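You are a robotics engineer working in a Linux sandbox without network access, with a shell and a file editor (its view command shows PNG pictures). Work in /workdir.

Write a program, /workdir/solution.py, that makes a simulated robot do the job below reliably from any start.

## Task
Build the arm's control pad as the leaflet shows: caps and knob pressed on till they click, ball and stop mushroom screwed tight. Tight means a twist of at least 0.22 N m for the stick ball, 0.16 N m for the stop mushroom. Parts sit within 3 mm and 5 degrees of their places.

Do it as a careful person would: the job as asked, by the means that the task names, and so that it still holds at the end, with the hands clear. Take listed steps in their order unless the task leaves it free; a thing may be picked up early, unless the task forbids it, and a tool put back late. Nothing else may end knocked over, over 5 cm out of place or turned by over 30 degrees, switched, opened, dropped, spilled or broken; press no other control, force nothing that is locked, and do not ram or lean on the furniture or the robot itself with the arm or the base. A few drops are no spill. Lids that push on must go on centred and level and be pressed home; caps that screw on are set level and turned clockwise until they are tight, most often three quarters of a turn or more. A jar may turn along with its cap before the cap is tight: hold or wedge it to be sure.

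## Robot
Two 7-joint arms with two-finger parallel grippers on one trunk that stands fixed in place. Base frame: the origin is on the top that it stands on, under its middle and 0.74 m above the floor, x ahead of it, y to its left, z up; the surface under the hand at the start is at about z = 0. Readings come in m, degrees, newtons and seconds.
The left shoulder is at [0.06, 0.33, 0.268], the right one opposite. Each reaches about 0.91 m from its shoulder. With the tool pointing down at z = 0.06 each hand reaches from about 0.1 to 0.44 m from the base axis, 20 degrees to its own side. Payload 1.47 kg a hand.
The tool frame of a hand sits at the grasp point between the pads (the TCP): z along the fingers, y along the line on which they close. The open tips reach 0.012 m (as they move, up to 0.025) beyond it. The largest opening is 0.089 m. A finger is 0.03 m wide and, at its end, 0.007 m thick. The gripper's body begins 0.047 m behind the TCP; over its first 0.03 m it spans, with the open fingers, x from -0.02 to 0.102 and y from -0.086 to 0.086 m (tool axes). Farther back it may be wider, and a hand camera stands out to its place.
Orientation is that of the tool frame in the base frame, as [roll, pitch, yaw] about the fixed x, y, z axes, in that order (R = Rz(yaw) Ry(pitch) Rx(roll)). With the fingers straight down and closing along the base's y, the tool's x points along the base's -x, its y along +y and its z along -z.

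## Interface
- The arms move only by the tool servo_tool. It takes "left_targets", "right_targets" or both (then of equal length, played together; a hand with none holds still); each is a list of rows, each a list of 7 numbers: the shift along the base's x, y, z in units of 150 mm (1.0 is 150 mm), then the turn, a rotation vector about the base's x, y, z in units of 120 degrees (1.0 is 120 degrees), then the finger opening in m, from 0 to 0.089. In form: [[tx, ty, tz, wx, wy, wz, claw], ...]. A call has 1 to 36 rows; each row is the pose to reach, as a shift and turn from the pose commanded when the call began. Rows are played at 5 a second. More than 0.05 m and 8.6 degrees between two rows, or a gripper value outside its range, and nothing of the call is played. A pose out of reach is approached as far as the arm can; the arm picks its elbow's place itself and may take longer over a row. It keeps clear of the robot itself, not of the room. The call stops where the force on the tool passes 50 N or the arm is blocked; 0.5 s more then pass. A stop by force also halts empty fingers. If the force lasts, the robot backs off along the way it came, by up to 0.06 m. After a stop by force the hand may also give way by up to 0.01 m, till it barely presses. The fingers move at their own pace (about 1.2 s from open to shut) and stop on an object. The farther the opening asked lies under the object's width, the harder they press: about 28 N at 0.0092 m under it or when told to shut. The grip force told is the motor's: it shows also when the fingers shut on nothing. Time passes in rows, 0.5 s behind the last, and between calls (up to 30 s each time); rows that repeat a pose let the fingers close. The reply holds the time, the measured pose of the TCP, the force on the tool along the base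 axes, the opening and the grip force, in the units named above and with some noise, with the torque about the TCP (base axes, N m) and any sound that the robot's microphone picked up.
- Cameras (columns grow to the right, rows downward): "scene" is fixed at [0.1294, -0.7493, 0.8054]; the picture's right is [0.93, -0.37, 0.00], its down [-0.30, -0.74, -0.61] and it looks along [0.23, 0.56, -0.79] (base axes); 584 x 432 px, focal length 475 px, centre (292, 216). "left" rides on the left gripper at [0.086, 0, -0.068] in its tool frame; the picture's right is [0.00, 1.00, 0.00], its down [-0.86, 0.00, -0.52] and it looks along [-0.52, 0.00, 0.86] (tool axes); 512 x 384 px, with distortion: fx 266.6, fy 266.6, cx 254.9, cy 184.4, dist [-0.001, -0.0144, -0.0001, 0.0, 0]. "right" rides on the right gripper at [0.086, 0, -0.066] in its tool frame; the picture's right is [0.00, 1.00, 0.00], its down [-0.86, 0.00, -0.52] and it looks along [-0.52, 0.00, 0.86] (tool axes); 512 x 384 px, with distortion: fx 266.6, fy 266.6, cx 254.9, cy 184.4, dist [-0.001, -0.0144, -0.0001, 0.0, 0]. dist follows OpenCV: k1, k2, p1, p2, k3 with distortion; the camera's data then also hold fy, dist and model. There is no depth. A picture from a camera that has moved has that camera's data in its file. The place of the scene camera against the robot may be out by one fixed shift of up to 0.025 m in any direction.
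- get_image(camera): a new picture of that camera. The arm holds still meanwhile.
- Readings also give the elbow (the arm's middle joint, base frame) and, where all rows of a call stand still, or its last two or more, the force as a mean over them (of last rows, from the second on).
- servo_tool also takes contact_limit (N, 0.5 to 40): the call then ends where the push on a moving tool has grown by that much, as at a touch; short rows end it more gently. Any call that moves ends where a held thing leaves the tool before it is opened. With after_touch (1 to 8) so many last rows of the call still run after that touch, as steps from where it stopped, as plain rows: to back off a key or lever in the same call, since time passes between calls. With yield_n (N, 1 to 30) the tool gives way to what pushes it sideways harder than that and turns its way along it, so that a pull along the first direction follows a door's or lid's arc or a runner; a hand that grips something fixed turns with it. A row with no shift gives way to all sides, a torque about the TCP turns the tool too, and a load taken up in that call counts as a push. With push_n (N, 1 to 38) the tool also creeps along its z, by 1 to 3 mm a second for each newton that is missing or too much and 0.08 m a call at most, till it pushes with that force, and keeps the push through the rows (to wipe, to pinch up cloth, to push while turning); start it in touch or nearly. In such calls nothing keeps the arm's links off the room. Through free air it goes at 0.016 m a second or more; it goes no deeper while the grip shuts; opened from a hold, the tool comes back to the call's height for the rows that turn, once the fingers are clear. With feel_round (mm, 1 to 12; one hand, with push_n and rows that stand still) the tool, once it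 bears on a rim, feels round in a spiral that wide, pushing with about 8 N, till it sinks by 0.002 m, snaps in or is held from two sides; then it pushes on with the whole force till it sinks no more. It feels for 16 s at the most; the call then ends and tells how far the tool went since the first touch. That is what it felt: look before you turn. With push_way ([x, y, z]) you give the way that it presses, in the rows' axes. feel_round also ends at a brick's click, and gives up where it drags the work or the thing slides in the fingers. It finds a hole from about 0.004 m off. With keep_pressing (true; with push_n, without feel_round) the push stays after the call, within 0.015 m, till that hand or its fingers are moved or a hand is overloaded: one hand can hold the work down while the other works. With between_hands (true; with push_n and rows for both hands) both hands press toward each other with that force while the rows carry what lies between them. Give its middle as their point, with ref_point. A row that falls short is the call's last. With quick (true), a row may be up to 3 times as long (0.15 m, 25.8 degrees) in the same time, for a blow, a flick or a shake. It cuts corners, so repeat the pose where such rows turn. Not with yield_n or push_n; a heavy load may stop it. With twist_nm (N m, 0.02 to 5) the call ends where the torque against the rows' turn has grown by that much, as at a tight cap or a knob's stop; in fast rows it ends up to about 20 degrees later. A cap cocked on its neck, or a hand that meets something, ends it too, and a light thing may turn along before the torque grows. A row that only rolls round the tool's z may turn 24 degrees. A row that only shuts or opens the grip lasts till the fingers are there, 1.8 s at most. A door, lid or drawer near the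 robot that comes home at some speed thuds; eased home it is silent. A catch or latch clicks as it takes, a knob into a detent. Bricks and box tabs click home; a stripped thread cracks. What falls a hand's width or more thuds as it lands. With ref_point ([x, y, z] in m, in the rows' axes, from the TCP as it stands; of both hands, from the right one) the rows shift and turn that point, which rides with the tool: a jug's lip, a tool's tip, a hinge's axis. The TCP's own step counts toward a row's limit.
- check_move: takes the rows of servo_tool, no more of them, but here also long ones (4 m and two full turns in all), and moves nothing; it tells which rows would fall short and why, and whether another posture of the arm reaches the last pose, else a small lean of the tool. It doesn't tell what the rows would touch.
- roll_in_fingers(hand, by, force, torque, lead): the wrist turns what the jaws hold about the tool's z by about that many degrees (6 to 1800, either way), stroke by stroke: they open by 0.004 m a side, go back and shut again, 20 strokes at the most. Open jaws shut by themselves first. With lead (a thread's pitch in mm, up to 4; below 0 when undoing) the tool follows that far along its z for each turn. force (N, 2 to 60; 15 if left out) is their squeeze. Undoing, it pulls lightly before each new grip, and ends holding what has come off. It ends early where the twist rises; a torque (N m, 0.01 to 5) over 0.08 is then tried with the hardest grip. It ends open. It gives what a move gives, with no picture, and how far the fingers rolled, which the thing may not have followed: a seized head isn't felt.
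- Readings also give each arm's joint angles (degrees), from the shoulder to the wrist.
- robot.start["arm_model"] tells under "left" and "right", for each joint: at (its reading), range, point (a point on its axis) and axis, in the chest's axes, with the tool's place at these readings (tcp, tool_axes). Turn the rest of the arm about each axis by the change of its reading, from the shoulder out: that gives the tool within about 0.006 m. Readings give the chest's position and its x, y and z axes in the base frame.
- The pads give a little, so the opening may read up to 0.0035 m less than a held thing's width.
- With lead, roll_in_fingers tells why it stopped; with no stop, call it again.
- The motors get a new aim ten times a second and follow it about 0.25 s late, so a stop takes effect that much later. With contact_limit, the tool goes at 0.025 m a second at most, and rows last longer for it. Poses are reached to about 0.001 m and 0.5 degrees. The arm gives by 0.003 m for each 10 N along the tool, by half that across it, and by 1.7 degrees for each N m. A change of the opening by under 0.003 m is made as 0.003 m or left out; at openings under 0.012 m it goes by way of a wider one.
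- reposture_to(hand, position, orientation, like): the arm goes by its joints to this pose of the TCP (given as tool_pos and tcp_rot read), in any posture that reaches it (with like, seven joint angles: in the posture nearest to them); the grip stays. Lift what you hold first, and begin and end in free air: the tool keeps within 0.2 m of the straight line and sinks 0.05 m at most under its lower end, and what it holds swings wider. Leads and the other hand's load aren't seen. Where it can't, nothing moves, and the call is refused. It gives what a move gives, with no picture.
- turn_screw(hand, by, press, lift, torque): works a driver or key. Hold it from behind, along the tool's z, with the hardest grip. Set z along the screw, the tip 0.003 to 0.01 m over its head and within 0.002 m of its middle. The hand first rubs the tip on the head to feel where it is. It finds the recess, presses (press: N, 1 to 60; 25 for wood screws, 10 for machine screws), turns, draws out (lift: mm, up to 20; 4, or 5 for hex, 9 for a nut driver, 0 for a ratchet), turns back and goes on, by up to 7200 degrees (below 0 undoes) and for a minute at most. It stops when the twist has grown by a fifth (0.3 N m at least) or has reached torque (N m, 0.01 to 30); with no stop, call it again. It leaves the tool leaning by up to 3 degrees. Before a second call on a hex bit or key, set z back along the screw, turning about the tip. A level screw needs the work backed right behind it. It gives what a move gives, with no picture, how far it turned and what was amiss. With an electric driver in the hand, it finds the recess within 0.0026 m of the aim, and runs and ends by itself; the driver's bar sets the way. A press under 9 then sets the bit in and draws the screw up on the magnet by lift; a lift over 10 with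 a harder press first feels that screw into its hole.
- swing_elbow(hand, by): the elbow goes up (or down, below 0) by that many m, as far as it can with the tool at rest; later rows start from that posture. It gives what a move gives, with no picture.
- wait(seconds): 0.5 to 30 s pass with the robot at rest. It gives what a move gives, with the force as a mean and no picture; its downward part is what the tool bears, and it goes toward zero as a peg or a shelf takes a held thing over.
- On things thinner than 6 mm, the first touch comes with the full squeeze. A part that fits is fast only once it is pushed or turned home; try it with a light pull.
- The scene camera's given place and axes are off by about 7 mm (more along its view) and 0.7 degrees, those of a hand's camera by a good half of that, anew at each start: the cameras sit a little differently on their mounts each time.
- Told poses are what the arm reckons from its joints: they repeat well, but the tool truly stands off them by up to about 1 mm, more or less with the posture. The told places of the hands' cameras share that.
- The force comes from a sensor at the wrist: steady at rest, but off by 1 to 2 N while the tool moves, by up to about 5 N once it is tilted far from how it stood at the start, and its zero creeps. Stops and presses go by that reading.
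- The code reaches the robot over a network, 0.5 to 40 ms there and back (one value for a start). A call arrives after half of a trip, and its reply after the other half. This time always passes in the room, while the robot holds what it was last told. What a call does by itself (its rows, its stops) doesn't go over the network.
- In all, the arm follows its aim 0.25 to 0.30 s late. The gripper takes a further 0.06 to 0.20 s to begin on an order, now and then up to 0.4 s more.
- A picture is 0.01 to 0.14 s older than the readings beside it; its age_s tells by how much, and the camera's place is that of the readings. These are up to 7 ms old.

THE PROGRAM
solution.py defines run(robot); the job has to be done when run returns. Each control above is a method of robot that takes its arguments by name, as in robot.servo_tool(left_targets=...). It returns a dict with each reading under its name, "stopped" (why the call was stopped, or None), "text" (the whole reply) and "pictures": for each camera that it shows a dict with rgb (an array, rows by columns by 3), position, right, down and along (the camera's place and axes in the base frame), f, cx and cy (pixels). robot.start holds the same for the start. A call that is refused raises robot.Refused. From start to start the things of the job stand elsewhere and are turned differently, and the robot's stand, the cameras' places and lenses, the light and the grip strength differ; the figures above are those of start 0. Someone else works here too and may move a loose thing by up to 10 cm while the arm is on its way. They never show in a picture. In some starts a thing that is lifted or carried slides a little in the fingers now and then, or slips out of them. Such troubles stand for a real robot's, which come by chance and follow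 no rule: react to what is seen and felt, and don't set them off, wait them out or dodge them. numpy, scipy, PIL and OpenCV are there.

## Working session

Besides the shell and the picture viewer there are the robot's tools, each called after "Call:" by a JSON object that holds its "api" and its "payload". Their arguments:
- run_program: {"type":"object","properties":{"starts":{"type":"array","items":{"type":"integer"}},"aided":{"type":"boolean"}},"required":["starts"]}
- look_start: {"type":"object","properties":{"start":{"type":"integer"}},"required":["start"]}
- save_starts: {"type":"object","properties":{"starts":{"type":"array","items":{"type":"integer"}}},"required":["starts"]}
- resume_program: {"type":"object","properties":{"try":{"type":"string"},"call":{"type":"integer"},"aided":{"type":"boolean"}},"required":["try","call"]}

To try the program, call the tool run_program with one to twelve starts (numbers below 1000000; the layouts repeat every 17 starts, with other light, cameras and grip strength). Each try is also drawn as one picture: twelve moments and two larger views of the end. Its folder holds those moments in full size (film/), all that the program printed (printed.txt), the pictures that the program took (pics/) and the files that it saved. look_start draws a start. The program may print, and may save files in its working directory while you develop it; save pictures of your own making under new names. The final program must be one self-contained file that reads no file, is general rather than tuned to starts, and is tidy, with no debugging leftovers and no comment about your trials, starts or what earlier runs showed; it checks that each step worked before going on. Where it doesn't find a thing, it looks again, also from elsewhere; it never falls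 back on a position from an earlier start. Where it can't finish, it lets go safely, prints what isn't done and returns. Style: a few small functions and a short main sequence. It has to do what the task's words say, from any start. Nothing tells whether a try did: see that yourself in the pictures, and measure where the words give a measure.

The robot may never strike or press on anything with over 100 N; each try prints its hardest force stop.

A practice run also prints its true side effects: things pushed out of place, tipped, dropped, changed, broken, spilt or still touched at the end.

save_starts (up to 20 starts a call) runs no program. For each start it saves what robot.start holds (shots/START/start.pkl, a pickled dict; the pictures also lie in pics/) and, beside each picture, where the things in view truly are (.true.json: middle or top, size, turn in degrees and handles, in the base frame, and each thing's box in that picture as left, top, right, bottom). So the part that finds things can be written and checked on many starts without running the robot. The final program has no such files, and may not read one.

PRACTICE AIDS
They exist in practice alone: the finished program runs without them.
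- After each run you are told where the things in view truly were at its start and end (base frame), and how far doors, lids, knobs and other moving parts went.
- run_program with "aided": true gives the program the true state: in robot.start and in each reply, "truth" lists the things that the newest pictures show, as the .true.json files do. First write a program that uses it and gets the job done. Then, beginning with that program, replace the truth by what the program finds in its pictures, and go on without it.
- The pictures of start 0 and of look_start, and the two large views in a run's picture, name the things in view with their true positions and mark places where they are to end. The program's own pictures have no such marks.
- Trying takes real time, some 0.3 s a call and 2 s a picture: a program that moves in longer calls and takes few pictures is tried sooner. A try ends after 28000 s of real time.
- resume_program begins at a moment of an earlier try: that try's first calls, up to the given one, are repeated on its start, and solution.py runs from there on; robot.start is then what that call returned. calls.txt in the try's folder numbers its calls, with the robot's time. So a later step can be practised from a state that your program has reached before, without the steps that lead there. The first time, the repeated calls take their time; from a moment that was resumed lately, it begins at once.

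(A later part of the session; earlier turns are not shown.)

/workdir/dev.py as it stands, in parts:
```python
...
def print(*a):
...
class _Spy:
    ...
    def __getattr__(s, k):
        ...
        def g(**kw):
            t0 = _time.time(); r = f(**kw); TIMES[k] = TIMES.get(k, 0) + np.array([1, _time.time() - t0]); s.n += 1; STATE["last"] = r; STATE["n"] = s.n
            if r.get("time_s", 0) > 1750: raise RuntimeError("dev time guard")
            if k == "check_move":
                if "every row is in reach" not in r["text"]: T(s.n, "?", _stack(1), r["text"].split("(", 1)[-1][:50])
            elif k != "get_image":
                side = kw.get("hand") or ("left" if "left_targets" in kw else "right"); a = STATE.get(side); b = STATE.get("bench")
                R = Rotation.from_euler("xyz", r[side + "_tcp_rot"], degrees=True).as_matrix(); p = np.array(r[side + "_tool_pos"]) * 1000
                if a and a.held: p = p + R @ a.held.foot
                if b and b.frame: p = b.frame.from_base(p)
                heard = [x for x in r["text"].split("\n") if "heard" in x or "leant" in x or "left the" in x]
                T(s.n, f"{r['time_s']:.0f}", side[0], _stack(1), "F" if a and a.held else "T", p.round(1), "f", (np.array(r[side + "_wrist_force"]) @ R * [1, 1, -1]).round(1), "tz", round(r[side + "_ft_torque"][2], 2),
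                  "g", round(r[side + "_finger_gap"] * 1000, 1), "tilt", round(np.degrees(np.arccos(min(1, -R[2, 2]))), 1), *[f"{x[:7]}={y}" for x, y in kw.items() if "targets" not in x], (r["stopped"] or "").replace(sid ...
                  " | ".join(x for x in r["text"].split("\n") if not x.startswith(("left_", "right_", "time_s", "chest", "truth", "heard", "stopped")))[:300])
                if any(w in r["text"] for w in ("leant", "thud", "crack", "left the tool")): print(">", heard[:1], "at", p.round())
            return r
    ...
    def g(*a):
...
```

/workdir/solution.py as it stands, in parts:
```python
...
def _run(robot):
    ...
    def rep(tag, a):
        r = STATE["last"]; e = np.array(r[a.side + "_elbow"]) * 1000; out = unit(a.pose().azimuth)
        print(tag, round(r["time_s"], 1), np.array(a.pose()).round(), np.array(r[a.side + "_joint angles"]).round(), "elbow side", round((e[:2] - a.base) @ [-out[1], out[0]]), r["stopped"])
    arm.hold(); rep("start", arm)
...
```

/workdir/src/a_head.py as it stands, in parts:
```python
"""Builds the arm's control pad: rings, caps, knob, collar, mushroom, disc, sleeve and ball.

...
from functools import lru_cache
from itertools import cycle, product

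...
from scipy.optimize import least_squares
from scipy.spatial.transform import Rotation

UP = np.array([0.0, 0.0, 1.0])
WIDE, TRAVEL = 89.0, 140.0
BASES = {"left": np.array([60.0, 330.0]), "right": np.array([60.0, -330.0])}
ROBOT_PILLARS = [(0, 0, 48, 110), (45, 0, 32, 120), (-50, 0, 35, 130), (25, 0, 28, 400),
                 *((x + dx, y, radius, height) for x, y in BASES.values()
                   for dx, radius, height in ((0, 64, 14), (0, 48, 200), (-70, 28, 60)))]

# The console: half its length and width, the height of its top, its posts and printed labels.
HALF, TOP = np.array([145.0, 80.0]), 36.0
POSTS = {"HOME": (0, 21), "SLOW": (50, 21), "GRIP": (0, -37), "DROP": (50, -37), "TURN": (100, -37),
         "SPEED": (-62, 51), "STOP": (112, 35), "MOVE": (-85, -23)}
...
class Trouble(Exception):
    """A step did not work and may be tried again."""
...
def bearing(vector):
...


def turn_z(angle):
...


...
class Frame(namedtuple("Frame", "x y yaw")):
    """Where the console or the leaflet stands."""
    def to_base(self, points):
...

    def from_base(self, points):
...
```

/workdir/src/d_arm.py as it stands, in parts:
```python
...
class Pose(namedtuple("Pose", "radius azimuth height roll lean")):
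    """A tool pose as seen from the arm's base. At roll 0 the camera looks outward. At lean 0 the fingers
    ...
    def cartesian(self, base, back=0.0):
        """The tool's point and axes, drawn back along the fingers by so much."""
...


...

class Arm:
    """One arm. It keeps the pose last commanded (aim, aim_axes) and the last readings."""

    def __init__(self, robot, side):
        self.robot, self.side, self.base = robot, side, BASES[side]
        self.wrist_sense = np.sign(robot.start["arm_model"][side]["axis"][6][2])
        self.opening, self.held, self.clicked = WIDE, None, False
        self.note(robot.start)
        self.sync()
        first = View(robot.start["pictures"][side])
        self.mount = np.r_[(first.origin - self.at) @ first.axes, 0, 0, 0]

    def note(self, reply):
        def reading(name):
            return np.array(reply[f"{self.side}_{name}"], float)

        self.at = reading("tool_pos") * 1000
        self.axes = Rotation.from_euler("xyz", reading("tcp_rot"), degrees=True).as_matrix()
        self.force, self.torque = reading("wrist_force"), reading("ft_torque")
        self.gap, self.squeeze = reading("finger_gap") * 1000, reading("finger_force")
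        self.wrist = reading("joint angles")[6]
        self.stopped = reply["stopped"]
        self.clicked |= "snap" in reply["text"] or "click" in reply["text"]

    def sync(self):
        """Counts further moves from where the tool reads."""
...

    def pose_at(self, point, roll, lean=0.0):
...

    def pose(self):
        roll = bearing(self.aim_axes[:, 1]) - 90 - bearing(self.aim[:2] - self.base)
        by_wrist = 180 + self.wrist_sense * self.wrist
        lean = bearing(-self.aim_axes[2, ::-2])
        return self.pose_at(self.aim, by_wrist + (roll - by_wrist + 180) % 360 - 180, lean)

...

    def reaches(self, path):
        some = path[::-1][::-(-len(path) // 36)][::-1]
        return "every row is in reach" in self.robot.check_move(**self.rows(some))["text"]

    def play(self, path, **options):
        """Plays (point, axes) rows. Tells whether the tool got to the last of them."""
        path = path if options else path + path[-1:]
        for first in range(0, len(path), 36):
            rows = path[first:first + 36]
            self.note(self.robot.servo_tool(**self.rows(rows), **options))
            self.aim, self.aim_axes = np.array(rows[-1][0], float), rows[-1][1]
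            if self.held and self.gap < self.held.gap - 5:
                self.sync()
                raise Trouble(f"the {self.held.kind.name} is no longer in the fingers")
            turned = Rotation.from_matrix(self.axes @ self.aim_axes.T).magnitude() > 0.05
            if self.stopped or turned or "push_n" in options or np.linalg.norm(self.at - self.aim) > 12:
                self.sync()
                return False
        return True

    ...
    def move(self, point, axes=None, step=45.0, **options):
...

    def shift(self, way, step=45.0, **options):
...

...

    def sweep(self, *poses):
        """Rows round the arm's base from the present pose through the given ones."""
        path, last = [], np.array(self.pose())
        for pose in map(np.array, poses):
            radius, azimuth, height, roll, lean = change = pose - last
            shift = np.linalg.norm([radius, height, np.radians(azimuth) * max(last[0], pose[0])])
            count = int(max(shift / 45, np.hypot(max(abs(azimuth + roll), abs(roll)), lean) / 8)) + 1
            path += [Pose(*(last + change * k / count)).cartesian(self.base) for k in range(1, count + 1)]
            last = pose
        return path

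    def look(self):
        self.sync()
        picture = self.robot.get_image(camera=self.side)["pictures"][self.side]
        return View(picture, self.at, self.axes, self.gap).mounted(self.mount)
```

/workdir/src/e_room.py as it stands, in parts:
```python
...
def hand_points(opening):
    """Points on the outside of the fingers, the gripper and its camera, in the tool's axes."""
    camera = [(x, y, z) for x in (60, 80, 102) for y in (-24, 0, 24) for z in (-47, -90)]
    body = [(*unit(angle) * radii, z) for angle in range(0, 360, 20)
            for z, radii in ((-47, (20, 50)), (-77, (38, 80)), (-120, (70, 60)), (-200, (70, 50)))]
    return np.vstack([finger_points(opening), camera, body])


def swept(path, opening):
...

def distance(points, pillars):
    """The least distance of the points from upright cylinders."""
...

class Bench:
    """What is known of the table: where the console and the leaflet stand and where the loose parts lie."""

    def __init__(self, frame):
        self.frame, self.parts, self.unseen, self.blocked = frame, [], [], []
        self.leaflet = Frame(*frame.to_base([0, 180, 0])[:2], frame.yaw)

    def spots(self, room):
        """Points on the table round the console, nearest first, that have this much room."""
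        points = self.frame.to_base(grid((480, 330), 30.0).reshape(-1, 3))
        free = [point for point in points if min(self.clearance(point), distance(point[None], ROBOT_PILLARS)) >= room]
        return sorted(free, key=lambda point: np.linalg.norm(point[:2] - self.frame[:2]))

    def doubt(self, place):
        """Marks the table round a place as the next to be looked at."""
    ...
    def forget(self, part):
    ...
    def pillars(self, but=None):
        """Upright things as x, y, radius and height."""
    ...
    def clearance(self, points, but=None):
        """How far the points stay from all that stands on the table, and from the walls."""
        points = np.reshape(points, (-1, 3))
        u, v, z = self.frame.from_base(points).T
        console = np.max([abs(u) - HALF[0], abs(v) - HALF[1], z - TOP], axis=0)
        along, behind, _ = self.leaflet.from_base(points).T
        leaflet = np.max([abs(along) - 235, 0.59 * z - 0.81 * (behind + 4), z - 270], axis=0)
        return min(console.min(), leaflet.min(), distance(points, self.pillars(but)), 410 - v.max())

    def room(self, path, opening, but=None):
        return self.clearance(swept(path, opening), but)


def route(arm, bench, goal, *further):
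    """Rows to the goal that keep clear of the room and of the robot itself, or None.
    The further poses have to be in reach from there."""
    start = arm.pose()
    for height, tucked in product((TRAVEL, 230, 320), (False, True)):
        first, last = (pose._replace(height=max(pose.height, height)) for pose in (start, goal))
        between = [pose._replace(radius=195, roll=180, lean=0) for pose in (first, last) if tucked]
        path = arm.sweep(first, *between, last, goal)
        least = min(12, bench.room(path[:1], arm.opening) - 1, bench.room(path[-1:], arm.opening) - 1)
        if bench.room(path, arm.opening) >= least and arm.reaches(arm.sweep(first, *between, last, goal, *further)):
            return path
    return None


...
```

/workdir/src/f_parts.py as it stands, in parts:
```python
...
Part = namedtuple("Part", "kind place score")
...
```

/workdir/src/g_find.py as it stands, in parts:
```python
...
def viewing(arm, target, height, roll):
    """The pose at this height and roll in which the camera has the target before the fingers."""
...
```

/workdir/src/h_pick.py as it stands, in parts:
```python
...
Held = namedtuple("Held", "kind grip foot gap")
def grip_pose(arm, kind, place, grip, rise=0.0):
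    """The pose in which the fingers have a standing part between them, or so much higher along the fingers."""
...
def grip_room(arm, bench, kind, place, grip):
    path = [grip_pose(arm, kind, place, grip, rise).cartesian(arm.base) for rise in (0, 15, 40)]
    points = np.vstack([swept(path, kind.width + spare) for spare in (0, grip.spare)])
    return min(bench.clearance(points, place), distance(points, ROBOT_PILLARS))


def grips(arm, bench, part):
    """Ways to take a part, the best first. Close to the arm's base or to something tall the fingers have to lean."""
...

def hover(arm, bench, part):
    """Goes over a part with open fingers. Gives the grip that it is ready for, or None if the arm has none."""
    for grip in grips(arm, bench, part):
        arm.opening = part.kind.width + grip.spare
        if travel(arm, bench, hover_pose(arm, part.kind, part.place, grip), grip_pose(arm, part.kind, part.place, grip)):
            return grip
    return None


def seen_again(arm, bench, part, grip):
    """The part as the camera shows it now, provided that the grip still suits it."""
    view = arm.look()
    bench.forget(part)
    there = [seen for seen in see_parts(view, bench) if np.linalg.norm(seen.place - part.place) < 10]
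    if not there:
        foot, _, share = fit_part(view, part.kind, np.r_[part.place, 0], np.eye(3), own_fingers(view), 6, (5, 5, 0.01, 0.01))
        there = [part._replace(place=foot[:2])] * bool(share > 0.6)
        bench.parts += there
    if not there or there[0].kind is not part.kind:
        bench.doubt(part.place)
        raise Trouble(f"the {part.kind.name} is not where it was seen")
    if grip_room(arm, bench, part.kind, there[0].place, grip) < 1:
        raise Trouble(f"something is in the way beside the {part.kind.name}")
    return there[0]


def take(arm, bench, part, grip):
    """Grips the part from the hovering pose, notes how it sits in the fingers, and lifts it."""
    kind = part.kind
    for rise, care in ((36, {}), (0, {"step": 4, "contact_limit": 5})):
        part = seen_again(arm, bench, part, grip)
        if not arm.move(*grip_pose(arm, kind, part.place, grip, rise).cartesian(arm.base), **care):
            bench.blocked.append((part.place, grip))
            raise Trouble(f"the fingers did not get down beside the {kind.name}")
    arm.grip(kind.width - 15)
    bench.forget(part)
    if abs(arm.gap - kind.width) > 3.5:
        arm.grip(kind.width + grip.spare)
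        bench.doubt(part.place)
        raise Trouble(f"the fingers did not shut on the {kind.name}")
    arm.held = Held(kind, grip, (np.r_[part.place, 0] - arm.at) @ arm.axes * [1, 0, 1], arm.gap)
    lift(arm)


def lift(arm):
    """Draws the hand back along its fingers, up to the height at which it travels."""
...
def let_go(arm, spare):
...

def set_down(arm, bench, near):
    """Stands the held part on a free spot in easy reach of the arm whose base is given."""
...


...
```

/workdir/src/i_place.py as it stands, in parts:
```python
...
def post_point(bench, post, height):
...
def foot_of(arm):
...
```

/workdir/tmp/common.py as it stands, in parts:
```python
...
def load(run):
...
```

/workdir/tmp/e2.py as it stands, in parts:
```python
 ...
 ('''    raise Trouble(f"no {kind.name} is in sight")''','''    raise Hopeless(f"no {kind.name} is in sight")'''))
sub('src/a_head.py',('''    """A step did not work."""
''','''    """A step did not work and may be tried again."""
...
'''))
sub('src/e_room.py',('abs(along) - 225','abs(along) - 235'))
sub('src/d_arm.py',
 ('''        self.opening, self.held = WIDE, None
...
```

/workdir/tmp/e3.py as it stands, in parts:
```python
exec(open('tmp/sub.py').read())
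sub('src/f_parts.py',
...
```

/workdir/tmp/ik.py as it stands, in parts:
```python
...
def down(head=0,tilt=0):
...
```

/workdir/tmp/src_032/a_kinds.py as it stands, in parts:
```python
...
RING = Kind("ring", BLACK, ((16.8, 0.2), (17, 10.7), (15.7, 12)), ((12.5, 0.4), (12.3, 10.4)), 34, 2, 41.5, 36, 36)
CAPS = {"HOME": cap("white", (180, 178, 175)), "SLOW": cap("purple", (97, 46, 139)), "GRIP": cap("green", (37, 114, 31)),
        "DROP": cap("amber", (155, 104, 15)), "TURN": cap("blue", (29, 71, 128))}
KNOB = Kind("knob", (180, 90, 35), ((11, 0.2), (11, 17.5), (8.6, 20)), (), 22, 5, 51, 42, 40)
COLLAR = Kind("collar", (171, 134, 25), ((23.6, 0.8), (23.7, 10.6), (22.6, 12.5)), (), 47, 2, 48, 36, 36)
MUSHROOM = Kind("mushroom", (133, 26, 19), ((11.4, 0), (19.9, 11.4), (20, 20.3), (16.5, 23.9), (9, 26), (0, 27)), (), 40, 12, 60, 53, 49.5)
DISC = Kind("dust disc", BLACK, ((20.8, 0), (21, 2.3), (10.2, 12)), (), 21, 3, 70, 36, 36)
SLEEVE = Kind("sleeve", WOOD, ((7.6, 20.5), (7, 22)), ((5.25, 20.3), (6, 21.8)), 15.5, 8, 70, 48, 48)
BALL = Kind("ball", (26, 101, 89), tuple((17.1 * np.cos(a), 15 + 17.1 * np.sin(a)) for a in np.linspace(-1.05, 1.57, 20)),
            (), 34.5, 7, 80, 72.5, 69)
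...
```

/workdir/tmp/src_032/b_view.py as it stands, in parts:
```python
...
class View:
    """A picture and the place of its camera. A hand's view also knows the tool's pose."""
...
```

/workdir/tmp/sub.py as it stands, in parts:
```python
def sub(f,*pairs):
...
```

View /workdir/tmp/a.png

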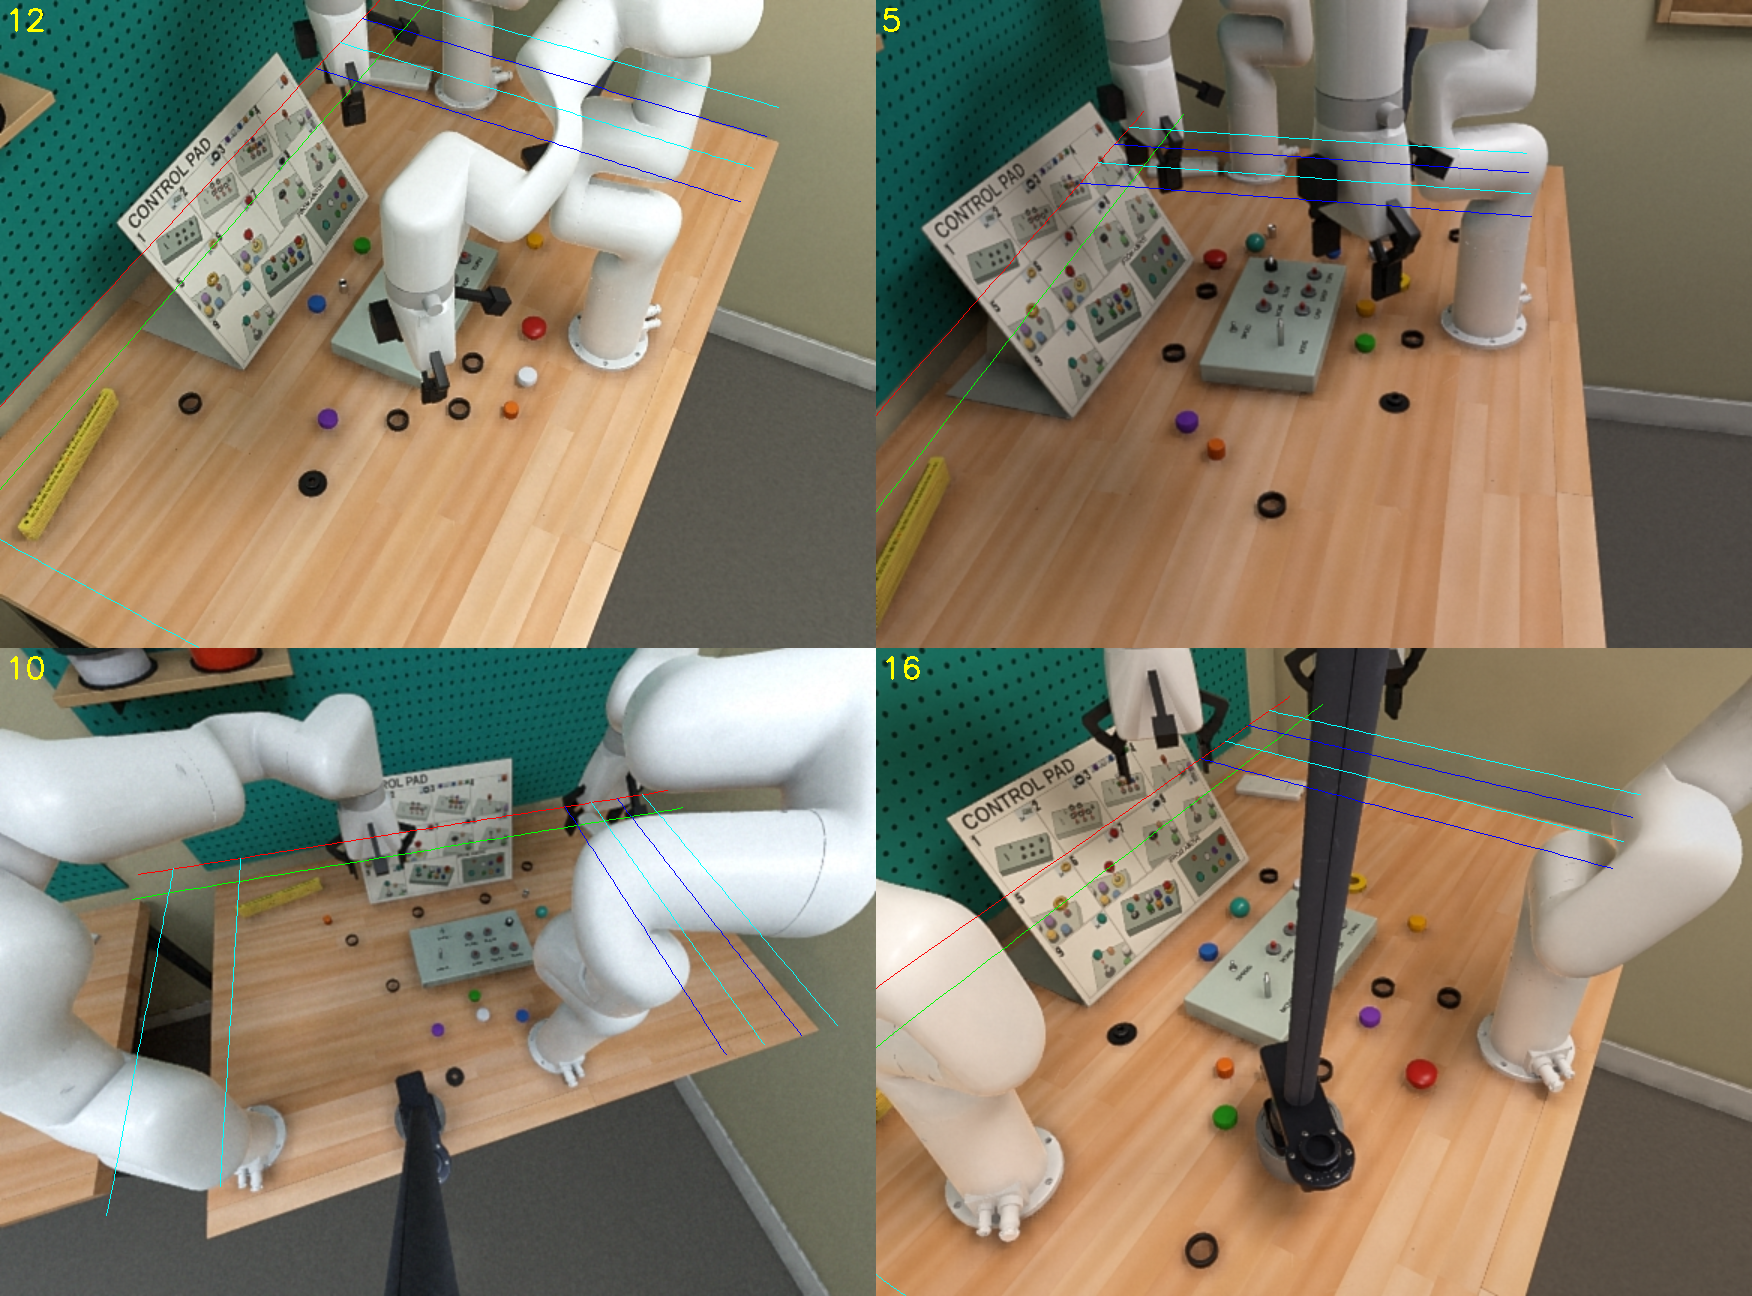

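```bash
cd /workdir; cat > tmp/t22.py <<'E'
exec(open('tmp/common.py').read())
def ray(n,px):
    s=pickle.load(open(f'shots/{n}/start.pkl','rb')); v=View(s['pictures']['scene'])
    T=json.load(open(f'shots/{n}/pics/000_scene.true.json')); T=T if isinstance(T,list) else T['things']
    c=[t for t in T if 'console' in t['name']][0]; f=Frame(c['centre'][0]*1000,c['centre'][1]*1000,c['yaw'])
    d=v.axes@[*((np.array(px)/1.5-v.centre)/v.focal),1]; o=f.from_base(v.origin); return o,d@turn_z(f.yaw)
for n,px in ((10,(290,22)),(10,(55,50)),(12,(55,95)),(12,(0,72))):
    o,d=ray(n,px); print(n,px,[ (o+d*(z-o[2])/d[2]).round().tolist() for z in (300,350,400,450,500)])
E
python3 tmp/t22.py; python3 - <<'E'
import glob,cv2,numpy as np
ims=[cv2.imread(f) for f in ['runs/033_start118/film.png']]
print(ims[0].shape); print(glob.glob('runs/033_start118/film/*'))
E
```

```text
10 (290, 22) [[-324.0, 928.0, 300.0], [-309.0, 779.0, 350.0], [-293.0, 630.0, 400.0], [-278.0, 481.0, 450.0], [-263.0, 332.0, 500.0]]
10 (55, 50) [[-971.0, 900.0, 300.0], [-885.0, 754.0, 350.0], [-800.0, 608.0, 400.0], [-715.0, 462.0, 450.0], [-629.0, 316.0, 500.0]]
12 (55, 95) [[-69.0, 579.0, 300.0], [-112.0, 520.0, 350.0], [-154.0, 461.0, 400.0], [-197.0, 402.0, 450.0], [-240.0, 343.0, 500.0]]
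12 (0, 72) [[-62.0, 693.0, 300.0], [-106.0, 627.0, 350.0], [-149.0, 562.0, 400.0], [-192.0, 496.0, 450.0], [-235.0, 431.0, 500.0]]
(1000, 1280, 3)
['runs/033_start118/film/01_36s.png', 'runs/033_start118/film/11_1102s.png', 'runs/033_start118/film/06_397s.png', 'runs/033_start118/film/05_257s.png', 'runs/033_start118/film/09_834s.png', 'runs/033_start118/film/04_182s.png', 'runs/033_start118/film/00_0s.png', 'runs/033_start118/film/10_976s.png', 'runs/033_start118/film/08_712s.png', 'runs/033_start118/film/07_546s.png', 'runs/033_start118/film/02_84s.png', 'runs/033_start118/film/03_126s.png']
```

```bash
cd /workdir; cat runs/033*/trace.txt | grep -v -E "LOOK|FIT|STEP|RESULT|PRINT| \? " | sed -E 's/^.* tilt [0-9.]+ //' | sed -E 's/[-0-9.]+/N/g' | cut -c1-200 | sort | uniq -c | sort -rn | head -50
```

```text
   1936  right joints allow a turn about the tool's z of: [N, N]
   1659  left joints allow a turn about the tool's z of: [N, N]
    162 contact=N  right joints allow a turn about the tool's z of: [N, N]
    124 contact=N  left joints allow a turn about the tool's z of: [N, N]
     54 contact=N row N (): touch by as much as was asked; the commanded pose now lies  right joints allow a turn about the tool's z of: [N, N]
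     45 twist_n=N  right joints allow a turn about the tool's z of: [N, N]
     36 push_n=N  heard: snap left joints allow a turn about the tool's z of: [N, N]
     30 push_n=N  heard: snap right joints allow a turn about the tool's z of: [N, N]
     22 twist_n=N  left joints allow a turn about the tool's z of: [N, N]
     17 contact=N row N (): touch by as much as was asked; the commanded pose now lies  left joints allow a turn about the tool's z of: [N, N]
     16 row N (): the arm was blocked (forearm on something outside); the comm the right forearm leant on something, up to N N right joints allow a turn about the tool's z of: [N, N] | the right forearm leant
     10 hand=right by=N force=N torque=N lead=N the twist at the wrist rose to the torque asked for fingers rolled: N | strokes: N
      8  right joints allow a turn about the tool's z of: [N, N] | hardest press of base, trunk or arm so far: N N | stops so far: N
      7 hand=left by=N force=N torque=N lead=N the twist at the wrist rose to the torque asked for fingers rolled: N | strokes: N
      5 push_n=N  left joints allow a turn about the tool's z of: [N, N]
      5 hand=right by=N force=N torque=N lead=N  fingers rolled: N | strokes: N
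      5 contact=N row N (): touch by as much as was asked; the commanded pose now lies o left joints allow a turn about the tool's z of: [N, N]
      5   File "solutionNpy", line N, in do_step
      5     raise Trouble(f"the {kindNname} is not on the {post} post")
      5                                                                                                       ~~~~~^^^^^^^^^^^^^^^^^^^^^^^^^
      5 
      4 push_n=N  right joints allow a turn about the tool's z of: [N, N]
      4 contact=N row N (): touch by as much as was asked; the commanded pose now lies o right joints allow a turn about the tool's z of: [N, N]
      4  the right forearm leant on something, up to N N right joints allow a turn about the tool's z of: [N, N] | the right forearm leant on something, up to N N | hardest press of base, trunk or arm so far:
      2 hand=left by=N force=N torque=N lead=N  fingers rolled: N | strokes: N
      2 contact=N  left hand out of reach, approached as far as the arm can: row N (row N: the arm would meet the robot's body; short by N m and N degrees) | left joints allow a turn about the tool's z of: [N
      2 <run_path>NTrouble: the ball is not on the MOVE post
      1 row N (): the held thing left the tool; the commanded pose is now the  stopped in row N (left hand): the held thing left the tool; the commanded pose is now the measured one left joints allow a turn a
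      1 row N (): the arm was blocked; the commanded pose is now the measured  the right forearm leant on something, up to N N right joints allow a turn about the tool's z of: [N, N] | the right forearm leant
      1 row N (): the arm was blocked (forearm on something outside); the com the right forearm leant on something, up to N N right joints allow a turn about the tool's z of: [N, N] | the right forearm leant 
      1 contact=N row N (): touch by as much as was asked; the commanded pose now lies  right joints allow a turn about the tool's z of: [N, N] | hardest press of base, trunk or arm so far: N N | stops so far
      1 <run_path>NTrouble: the sleeve is not on the MOVE post
      1 <run_path>NTrouble: the ring is not on the TURN post
      1 <run_path>NTrouble: the collar is not on the STOP post
```

```bash
cd /workdir; cp -r src tmp/src_033; cat > tmp/e1.py <<'E'
exec(open('tmp/sub.py').read())
sub('src/a_head.py',
 ('from itertools import cycle, product','from itertools import accumulate, cycle, pairwise, product'),
 ('from scipy.spatial.transform import Rotation','from scipy.spatial.distance import cdist\nfrom scipy.spatial.transform import Rotation'),
 (('ROBOT_PILLARS =','# The console'),'''ROBOT_PILLARS = [(0, 0, 48, 110), (45, 0, 32, 120), (-50, 0, 35, 130),
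                 *((x + dx, y, radius, height) for x, y in BASES.values()
                   for dx, radius, height in ((0, 64, 14), (0, 48, 310), (-70, 28, 60)))]
MAST = np.array([*((-0.27 * (z - 120), 0, z, 26) for z in range(120, 721, 30)), (-120, 0, 800, 110)])

'''))
sub('src/d_arm.py',
 ('class Arm:','''class Chain:
    """The joints of an arm, from the shoulder to the wrist."""

    def __init__(self, start, side):
        model = start["arm_model"][side]
        self.rest, self.axes, self.limits = (np.array(model[key]) for key in ("at", "axis", "range"))
        self.points = (np.vstack([model["point"], model["tcp"]]) + start["chest position"]) * 1000
        self.tool_axes, self.sense = np.transpose(model["tool_axes"]), np.sign(self.axes[:, 2])

    def forward(self, joints):
        """At these angles: the points of the joints and, last, of the tool; the joints' axes; the tool's axes."""
        turns = Rotation.from_rotvec(self.axes * (joints - self.rest)[:, None], degrees=True).as_matrix()
        turns = np.array(list(accumulate(turns, np.matmul)))
        steps = np.einsum("kij,kj->ki", turns, np.diff(self.points, axis=0))
        return np.cumsum([self.points[0], *steps], axis=0), np.einsum("kij,kj->ki", turns, self.axes), turns[-1] @ self.tool_axes

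    def solve(self, pose, swivel=0):
        """The angles for a pose with the elbow up and swung aside by the swivel, or None."""
        def errors(joints):
            points, _, reached = self.forward(joints)
            return np.r_[points[-1] - point, 200 * (reached - axes).ravel(), joints[2] - swivel]

        point, axes = pose.cartesian(self.points[0, :2])
        guess = [self.sense[0] * pose.azimuth, -20, swivel, 130, 0, 70, self.sense[6] * (pose.roll - 180)]
        fit = least_squares(errors, guess, method="lm", x_scale=1.0, xtol=1e-4, max_nfev=200)
        return fit.x if fit.cost < 0.1 and (abs(fit.x - self.limits.mean(1)) < np.ptp(self.limits, axis=1) / 2 - 2).all() else None

    def links(self, joints):
        """Balls, as x, y, z and radius, that hold the upper arm and the forearm."""
        points, axes, _ = self.forward(joints)
        shoulder, upper, elbow, wrist = points[1:5]
        knuckle = wrist + (elbow - wrist) @ axes[4] * axes[4]
        middles = np.vstack([np.linspace(shoulder, upper, 5), elbow, np.linspace(knuckle, wrist, 6)])
        sides = np.linspace(50, 35, len(middles))[:, None] * axes[3]
        return np.c_[np.vstack([middles + sides, middles - sides]), np.full(2 * len(middles), 60)]


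class Arm:'''),
 ('''        self.wrist_sense = np.sign(robot.start["arm_model"][side]["axis"][6][2])
''','''        self.chain, self.other = Chain(robot.start, side), None
'''),
 ('''        self.wrist = reading("joint angles")[6]
        self.stopped = reply["stopped"]''','''        self.joints, self.stopped = reading("joint angles"), reply["stopped"]'''),
 ('180 + self.wrist_sense * self.wrist','180 + self.chain.sense[6] * self.joints[6]'),
 (('    def reaches(','    def play('),'''    def check_held(self):
        if self.held and self.gap < self.held.gap - 5:
            raise Trouble(f"the {self.held.kind.name} is no longer in the fingers")

'''),
 ('''            if self.held and self.gap < self.held.gap - 5:
                self.sync()
                raise Trouble(f"the {self.held.kind.name} is no longer in the fingers")
''','''            self.check_held()
'''),
 (('    def sweep(','    def look('),'''    def swing(self, joints, point, axes):
        """Goes by the joints to a pose of the tool."""
        angles = Rotation.from_matrix(axes).as_euler("xyz", degrees=True)
        self.note(self.robot.reposture_to(hand=self.side, position=list(point / 1000), orientation=list(angles), like=list(joints)))
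        self.sync()
        self.check_held()
        if self.stopped:
            raise Trouble(f"the {self.side} arm was stopped on its way ({self.stopped})")

'''))
sub('src/e_room.py',
 ('(-120, (70, 60)), (-200, (70, 50)))]','(-120, (70, 60)), (-200, (70, 50)), (-290, (50, 50)))]'),
 ('class Bench:','''def spacing(points, balls):
    """The least distance of the points from balls."""
    return (cdist(points, balls[:, :3]) - balls[:, 3]).min()


class Bench:'''),
 ('''        return min(console.min(), leaflet.min(), distance(points, self.pillars(but)), 410 - v.max())

    def room(self, path, opening, but=None):
        return self.clearance(swept(path, opening), but)
''','''        shelf = np.max([u + 150, 310 - v, 380 - z], axis=0)
        return min(console.min(), leaflet.min(), shelf.min(), 385 - v.max(), distance(points, self.pillars(but)))
'''),
 (('def route(',None),'''def room(arm, bench, postures):
    """How far the arm stays from the room and from the rest of the robot in these postures."""
    hand = swept([(points[-1], axes) for points, _, axes in map(arm.chain.forward, postures)], round(arm.gap))
    links = np.vstack([arm.chain.links(joints) for joints in postures])
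    other_hand = [(*arm.other.at - back * arm.other.axes[:, 2], 100) for back in (60, 140, 220)]
    balls = np.vstack([MAST, arm.other.chain.links(arm.other.joints), other_hand])
    return min(bench.clearance(hand), distance(hand, ROBOT_PILLARS), spacing(hand, balls),
               min(bench.clearance(links[:, :3]), spacing(links[:, :3], balls)) - links[0, 3])


def between(stops, step):
    """The postures from the first stop through the others, with no joint turning by more than the step."""
    weights = np.array([1, 1, 1, 1, 1, 1, 0.25])
    legs = [np.linspace(last, first, int(max(abs(last - first) * weights) / step) + 1, endpoint=False)[::-1]
            for first, last in pairwise(stops) if max(abs(last - first)) > 0.01]
    return np.vstack(legs or stops[-1:])


def postures(arm, goal, *further):
    """Joint angles for the goal from which the further poses are in reach, the plainest first."""
    for swivel in (0, 30, -30, 55, -55):
        if all(arm.chain.solve(pose, swivel) is not None for pose in (*further, goal)):
            yield arm.chain.solve(goal, swivel)


def route(arm, bench, goal, posture):
    """Postures at which to stop on a clear way to the goal, or None."""
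    start, at_goal = arm.pose(), room(arm, bench, [posture])
    least = min(12, room(arm, bench, [arm.joints]) - 2, at_goal - 2)
    for radius, height in product((None, 300, 200), (0, 230, 330, 420)) if at_goal > 3 else ():
        ends = [pose._replace(height=max(pose.height, height)) for pose in (start, goal)]
        tucked = [Pose(radius, pose.azimuth, max(height, TRAVEL), 180, 0) for pose in ends if radius]
        vias = [arm.chain.solve(pose) for pose in (ends[0], *tucked, ends[1]) if pose not in (start, goal)]
        stops = [arm.joints, *(joints for joints in vias if joints is not None), posture]
        if room(arm, bench, between(stops, 3)) >= least:
            return between(stops, 55)
    return None


def travel(arm, bench, goal, *further):
    """Goes to the goal if there is a way, and tells whether there is."""
    for posture in postures(arm, goal, *further):
        if (stops := route(arm, bench, goal, posture)) is not None:
            with suppress(arm.robot.Refused):
                for joints in stops[:-1]:
                    points, _, axes = arm.chain.forward(joints)
                    arm.swing(joints, points[-1], axes)
                arm.swing(posture, *goal.cartesian(arm.base))
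                return True
    return False


def park(arm, bench):
    """Takes the hand high up, out of the other arm's way."""
    ahead = bearing(bench.frame[:2] - arm.base)
    if arm.at[2] < 700 and not any(travel(arm, bench, Pose(330, ahead + turn, 900, 180, -90)) for turn in (0, -30, 30)):
        raise Trouble(f"the {arm.side} arm cannot make way")
'''))
E
python3 tmp/e1.py; python3 -V; python3 -c "import scipy; print(scipy.__version__)"
cat > tmp/fake.py <<'E'
exec(open('tmp/common.py').read())
class Fake:
    class Refused(Exception): pass
    def __init__(s,n):
        s.start=pickle.load(open(f'shots/{n}/start.pkl','rb')); s.r={k:v for k,v in s.start.items() if k!='pictures'}; s.legs=[]
    def reposture_to(s,hand,position,orientation,like):
        s.legs.append((hand,np.array(s.r[hand+'_joint angles']),np.array(like)))
        s.r[hand+'_tool_pos']=position; s.r[hand+'_tcp_rot']=orientation; s.r[hand+'_joint angles']=like; return s.r
def world(n):
    R=Fake(n); arms=[Arm(R,s) for s in BASES]; arms[0].other,arms[1].other=arms[::-1]
    T=json.load(open(f'shots/{n}/pics/000_scene.true.json')); T=T if isinstance(T,list) else T['things']
    c=[t for t in T if 'console' in t['name']][0]; f=Frame(c['centre'][0]*1000,c['centre'][1]*1000,c['yaw']); B=Bench(f)
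    K={'ring':RING,'disc':DISC,'sleeve':SLEEVE,'collar':COLLAR,'cap':CAPS['HOME'],'ball':BALL,'mushroom':MUSHROOM,'knob':KNOB}
    B.parts=[Part(K[t['name'].split()[1]],np.array(t['centre'][:2])*1000,1) for t in T if t is not c and t['name'].split()[1] in K]
    arms.sort(key=lambda a:np.linalg.norm(a.base-f[:2]))
    return R,arms,B
E
cat > tmp/t23.py <<'E'
exec(open('tmp/fake.py').read())
R,(a,h),B=world(6)
for arm in (a,h):
  for p in [Pose(400, -40, 200, 180, 0), Pose(220, -50, 200, 40, 0), Pose(220, -130, 200, 320, 0), Pose(600, -10, 200, 60, 0),Pose(150, -60, 140, 180, 0),Pose(700,10,30,100,20),Pose(330,40,800,180,-90),Pose(330,40,900,180,-90),Pose(250,40,1000,180,-120),Pose(130,40,30,180,20),Pose(130,40,30,180,-20),Pose(190,40,30,180,0),Pose(300,0,420,180,0),Pose(200,0,420,180,0)]:
    t=time.time(); J=[arm.chain.solve(p,s) for s in (0,30,-55)]; print(tuple(p),round(time.time()-t,3),*[None if j is None else j.round().astype(int) for j in J], None if J[0] is None else (arm.chain.forward(J[0])[0][3]-[*arm.base,0]).round())
E
python3 tmp/t23.py
```

```text
Python 3.13.15
1.16.1
(400, -40, 200, 180, 0) 0.021 [ 40 -11   0 134   0  57   0] [  8 -13  30 134   8  58  -6] [ 99 -21 -55 133 -19  60  16] [ -5.   4. 566.]
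(220, -50, 200, 40, 0) 0.023 [  50  -54    0  162    0   71 -140] [  13  -62   30  161   27   79 -167] None [-132.  157.  484.]
(220, -130, 200, 320, 0) 0.022 [130 -54   0 162   0  71 140] [ 93 -62  30 161  27  79 113] None [132. 157. 484.]
(600, -10, 200, 60, 0) 0.018 [  10   27    0   86    0   67 -120] [ -13   30   30   86  -15   69 -111] [  49   38  -55   85   32   74 -139] [175. -31. 507.]
(150, -60, 140, 180, 0) 0.028 None [ 31 -86  30 178  30  88 -28] None None
(700, 10, 30, 100, 20) 0.032 [ -4  72   0  37 -20  78 -68] [-13  75  30  34 -48  84 -62] [ 162  -99  -55   35 -143  111  -64] [294.  20. 308.]
(330, 40, 800, 180, -90) 0.051 [-40 -49   0 112   0  27   0] None None [-143. -120.  500.]
(330, 40, 900, 180, -90) 0.036 [-40 -34   0  83   0  41   0] None None [-94. -78. 539.]
(250, 40, 1000, 180, -120) 0.039 [-40 -38   0  88   0  10   0] None None [-106.  -89.  531.]
(130, 40, 30, 180, 20) 0.032 [-40 -27   0 179   0  48   0] [-62 -30  30 178  20  51 -13] [ -1 -38 -55 177 -38  57  26] [-68. -56. 552.]
(130, 40, 30, 180, -20) 0.081 None None None None
(190, 40, 30, 180, 0) 0.024 None None None None
(300, 0, 420, 180, 0) 0.038 [  0 -31   0 114   0  97   0] [-52 -39  30 113  19 102 -23] None [-106.    0.  546.]
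(200, 0, 420, 180, 0) 0.03 [  0 -49   0 123   0 105   0] None None [-186.    0.  501.]
(400, -40, 200, 180, 0) 0.022 [-40 -11   0 134   0  57   0] [-71 -13  30 134   8  58  -6] [ 19 -21 -55 133 -19  60  16] [ -5.   4. 566.]
(220, -50, 200, 40, 0) 0.03 [-50 -54   0 162   0  71 140] [-87 -62  30 161  27  79 113] None [-132.  157.  484.]
(220, -130, 200, 320, 0) 0.032 [-130  -54    0  163    0   71 -140] [-167  -62   30  161   27   79 -167] None [132. 157. 483.]
(600, -10, 200, 60, 0) 0.023 [-10  27   0  86   0  67 120] [-33  30  30  86 -15  69 129] [ 29  38 -55  84  32  74 101] [175. -31. 507.]
(150, -60, 140, 180, 0) 0.046 None [-89 -86  30 178  30  87 -28] None None
(700, 10, 30, 100, 20) 0.035 [ 4 72  0 37 20 78 69] [ -6  74  30  37 -10  77  77] [ 17  80 -55  32  72  91  60] [294.  20. 308.]
(330, 40, 800, 180, -90) 0.054 [ 40 -49   0 112   0  27   0] None None [-143. -120.  500.]
(330, 40, 900, 180, -90) 0.053 [ 40 -34   0  83   0  41   0] None None [-94. -78. 539.]
(250, 40, 1000, 180, -120) 0.055 [ 40 -38   0  88   0  10   0] None None [-106.  -89.  531.]
(130, 40, 30, 180, 20) 0.033 [ 40 -27   0 179   0  48   0] [ 18 -30  30 178  20  50 -13] [ 79 -38 -55 177 -38  57  26] [-68. -57. 552.]
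(130, 40, 30, 180, -20) 0.079 None None None None
(190, 40, 30, 180, 0) 0.03 None None None None
(300, 0, 420, 180, 0) 0.035 [  0 -31   0 114   0  97   0] [-52 -39  30 113  19 102 -23] None [-106.    0.  546.]
(200, 0, 420, 180, 0) 0.052 [  0 -49   0 123   0 105   0] None None [-186.    0.  501.]
```

```bash
cd /workdir; cat > tmp/e2.py <<'E'
exec(open('tmp/sub.py').read())
sub('src/d_arm.py',
 ('''        return fit.x if fit.cost < 0.1 and (abs(fit.x - self.limits.mean(1)) < np.ptp(self.limits, axis=1) / 2 - 2).all() else None
''','''        allowed = (self.limits[:, 0] + 1 < fit.x) & (fit.x < self.limits[:, 1] - 1) & (abs(fit.x - guess) < 110)
        return fit.x if fit.cost < 0.1 and allowed.all() else None
'''))
sub('src/h_pick.py',
 ('distance(points, ROBOT_PILLARS))','distance(points, ROBOT_PILLARS), spacing(points, MAST))'),
 (('def hover(','def seen_again'),'''def hover(arm, bench, part):
    """Goes over a part with open fingers. Gives the grip that it is ready for, or None if the arm has none."""
    for grip in grips(arm, bench, part):
        poses = [make(arm, part.kind, part.place, grip) for make in (hover_pose, grip_pose)]
        if any(map(len, postures(arm, *poses))):
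            park(arm.other, bench)
            arm.grip(part.kind.width + grip.spare)
            if travel(arm, bench, *poses):
                return grip
    return None


'''),
 ('''        if not arm.move(*grip_pose(arm, kind, part.place, grip, rise).cartesian(arm.base), **care):
''','''        point, axes = grip_pose(arm, kind, part.place, grip, rise).cartesian(arm.base)
        if not arm.move(point, axes, **care) or np.linalg.norm(arm.at - point) > 3:
'''),
 (('def set_down(',None),'''def free_spots(arm, bench):
    """Spots with room all round that this arm and the console's arm both reach with ease, the nearest first."""
    spots = [spot[:2] for spot in bench.spots(55) if spot[0] > 160 and bench.frame.from_base(spot)[1] > -240
             and all(250 < np.linalg.norm(spot[:2] - base) < 620 for base in (arm.base, bench.near_base()))]
    return sorted(spots, key=lambda spot: np.linalg.norm(spot - arm.at[:2]) + np.linalg.norm(spot - bench.frame[:2])
                  - 8 * min(bench.clearance([*spot, 0]), 90))


def set_down(arm, bench):
    """Stands the held part on a free spot."""
    kind, grip = arm.held[:2]
    for spot, roll in product(free_spots(arm, bench)[:30:2], (grip.roll, 180, 90, 270)):
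        poses = [grip_pose(arm, kind, spot, grip._replace(roll=roll), rise) for rise in (TRAVEL - 25, 36, 0)]
        if grip_room(arm, bench, kind, spot, grip._replace(roll=roll)) > 12 and travel(arm, bench, *poses):
            arm.move(*poses[1].cartesian(arm.base))
            if arm.shift((6 - foot_of(arm)[2]) * UP, step=4, contact_limit=5):
                arm.shift(-12 * UP, step=1.0, contact_limit=2.5)
                bench.parts.append(Part(kind, foot_of(arm)[:2], 0.5))
                let_go(arm, 16)
                return lift(arm)
            lift(arm)
    raise Trouble(f"there is no free spot for the {kind.name}")


def take_any(main, bench, parts):
    """Takes the first of the parts for which one of the arms has a grip. Gives that arm."""
    for part, arm in product(parts, (main, main.other)):
        if grip := hover(arm, bench, part):
            take(arm, bench, part, grip)
            return arm
    bench.forget(parts[0])
    bench.doubt(parts[0].place)
    raise Trouble(f"the {parts[0].kind.name} is out of reach")


def fetch(main, bench, kind):
    """Takes a part of this kind with the fingers straight down. If need be, the part
    is first brought to a better spot, or its neighbours are."""
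    for _ in range(4):
        part = search(main, bench, kind)
        crowd = [other for other in bench.parts if 12 < np.linalg.norm(other.place - part.place) < 80]
        arm = take_any(main, bench, [part, *crowd])
        if arm is main and arm.held.kind is kind and arm.held.grip.lean == arm.held.grip.shift == 0:
            return
        set_down(arm, bench)
    raise Trouble(f"the {kind.name} cannot be taken from straight above")
'''))
sub('src/e_room.py',
 ('    def spots(self','''    def near_base(self):
        return min(BASES.values(), key=lambda base: np.linalg.norm(base - self.frame[:2]))

    def spots(self'''))
E
python3 tmp/e2.py
cat > tmp/t24.py <<'E'
exec(open('tmp/fake.py').read())
import multiprocessing as mp
def _grip(s,o): s.opening=s.gap=float(o)
Arm.grip=_grip
def _mv(s,point,axes=None,**k):
    s.aim=s.at=np.array(point); s.aim_axes=s.axes=s.aim_axes if axes is None else axes
    for sw in (round(s.joints[2]),0,30,-30,55,-55):
        j=s.chain.solve(s.pose(),sw)
        if j is not None: s.joints=j; break
    r=s.robot.r; r[s.side+'_joint angles']=s.joints
    return True
Arm.move=_mv
NOTES=[]
def take(arm,bench,part,grip):
    bench.forget(part); arm.gap=part.kind.width; pt,ax=grip_pose(arm,part.kind,part.place,grip).cartesian(arm.base)
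    arm.held=Held(part.kind,grip,(np.r_[part.place,0]-pt)@ax,0)
    if grip.lean or grip.shift or arm.base is not bench.near_base() or abs(arm.joints[2])>5: NOTES.append(f"{arm.side[0]}:{part.kind.name}{part.place.round()} r{np.linalg.norm(part.place-arm.base):.0f} {tuple(grip)} sw{arm.joints[2]:.0f}")
Arm.check_held=lambda s:None
def search(main,bench,kind): return [p for p in bench.parts if p.kind is kind][0]
def one(n):
    NOTES.clear(); t=time.time(); R,(a,h),B=world(n%17); rng=np.random.default_rng(n)
    if n>=17:
        K=[p.kind for p in B.parts]; B.parts=[]
        for k in K:
            while True:
                p=B.frame.to_base([rng.uniform(-450,400),rng.uniform(-310,250),0])
                if np.linalg.norm(p[:2]-B.frame[:2])<rng.uniform(250,520) and B.clearance(p)>k.radius+18 and distance(p[None],ROBOT_PILLARS)>k.radius+15 and p[0]>0: break
            B.parts.append(Part(k,p[:2],1))
    try:
        park(h,B); c=0
        for roll in (45,135,225,315):
            for z in (220,130): c+=travel(a,B,viewing(a,B.frame.to_base([0,-15,TOP]),z,roll))
        NOTES.append(f'cal{c}')
    except Trouble as e: NOTES.append('!!'+str(e))
    for k,post in zip([p.kind for p in B.parts],cycle(POSTS)):
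        try:
            fetch(a,B,k); point=post_point(B,post,TRAVEL); heading=B.frame.yaw+(0 if POSTS[post][0]>=0 else 180)
            rolls=[(heading+turn-bearing(point[:2]-a.base))%360 for turn in (0,180)]
            if not any(travel(a,B,g,g._replace(height=62)) for g in [a.pose_at(point,r) for r in rolls if 20<r<340]): NOTES.append('!!post '+post)
        except Trouble as e: NOTES.append('!!'+str(e))
        a.held=h.held=None
    return f"{n} {a.side} legs {len(R.legs)} cpu {time.time()-t:.0f} "+' | '.join(NOTES)
if __name__=='__main__':
    with mp.Pool() as P:
        for s in P.imap(one,range(int(sys.argv[1]),int(sys.argv[2]))): print(s,flush=True)
E
nproc; OMP_NUM_THREADS=1 OPENBLAS_NUM_THREADS=1 timeout 550 python3 tmp/t24.py 0 17
```

```text
2
0 right legs 67 cpu 12 cal8 | l:ring[ 171. -308.] r648 (290, 10, 0, 22) sw0 | r:dust disc[507.  49.] r586 (300, 10, 0, 22) sw0 | r:white cap[ 170. -468.] r176 (180, 10, 0, 22) sw0 | r:white cap[ 227. -259.] r181 (330, -10, 0, 22) sw0
1 left legs 60 cpu 12 cal8 | l:ring[226. 271.] r176 (250, 15, 0, 22) sw-0 | l:white cap[ 84. 162.] r170 (190, 10, 0, 22) sw0 | l:white cap[176. 362.] r120 (180, 20, 0, 22) sw0 | l:mushroom[110.  10.] r324 (260, 10, 0, 22) sw-0
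2 right legs 60 cpu 11 cal8 | r:sleeve[ 199. -239.] r166 (200, 10, 0, 22) sw30 | r:white cap[ 89. -49.] r282 (60, 10, 0, 22) sw-0 | r:white cap[ 196. -372.] r142 (120, 20, 0, 22) sw30 | r:ball[ 217. -315.] r158 (330, -15, 0, 22) sw0
3 right legs 60 cpu 9 cal8 | r:white cap[ 162. -194.] r170 (180, 10, 0, 22) sw0 | r:white cap[  93. -253.] r84 (180, 25, 0, 22) sw55 | r:mushroom[ 177. -267.] r133 (220, 20, 0, 22) sw-0
4 right legs 53 cpu 16 cal8 | r:ring[ 187. -252.] r149 (220, 15, 0, 22) sw-30 | !!the white cap is out of reach
5 left legs 69 cpu 10 cal8 | l:ring[173. 303.] r116 (200, 20, 0, 22) sw30 | l:collar[ 97. 166.] r168 (180, 10, 0, 22) sw0 | l:white cap[240. 276.] r188 (240, 10, 0, 22) sw0 | l:white cap[185. 204.] r177 (30, -10, 0, 22) sw-0
6 left legs 51 cpu 6 cal8 | l:white cap[209. 207.] r193 (220, 10, 0, 22) sw-0
7 right legs 65 cpu 8 cal8 | r:ring[ 173. -216.] r161 (190, 10, 0, 22) sw-55 | r:sleeve[  76. -494.] r165 (180, 10, 0, 22) sw30 | r:collar[ 206. -394.] r159 (190, 10, 0, 22) sw-55
8 right legs 61 cpu 12 cal8 | r:sleeve[ 520. -397.] r465 (190, -15, -7, 22) sw0 | r:white cap[83. 52.] r383 (160, 10, 0, 22) sw-0 | r:white cap[ 198. -380.] r147 (180, 15, 0, 22) sw0
9 right legs 50 cpu 10 cal8 | r:ring[ 184. -288.] r131 (230, 20, 0, 22) sw-30 | r:ring[ 181. -199.] r178 (180, 10, 0, 22) sw-0 | r:mushroom[ 211. -448.] r192 (180, 10, 0, 22) sw-0<string>:556: UserWarning: Gimbal lock detected. Setting third angle to zero since it is not possible to uniquely determine all angles.
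<string>:556: UserWarning: Gimbal lock detected. Setting third angle to zero since it is not possible to uniquely determine all angles.
multiprocessing.pool.RemoteTraceback: 
"""
Traceback (most recent call last):
  File "/workdir/tmp/t24.py", line 21, in one
    NOTES.clear(); t=time.time(); R,(a,h),B=world(n%17); rng=np.random.default_rng(n)
                                            ~~~~~^^^^^^
  File "<string>", line 14, in world
IndexError: list index out of range
"""

The above exception was the direct cause of the following exception:

Traceback (most recent call last):
  File "/workdir/tmp/t24.py", line 45, in <module>
    for s in P.imap(one,range(int(sys.argv[1]),int(sys.argv[2]))): print(s,flush=True)
             ~~~~~~^^^^^^^^^^^^^^^^^^^^^^^^^^^^^^^^^^^^^^^^^^^^^^
IndexError: list index out of range
```

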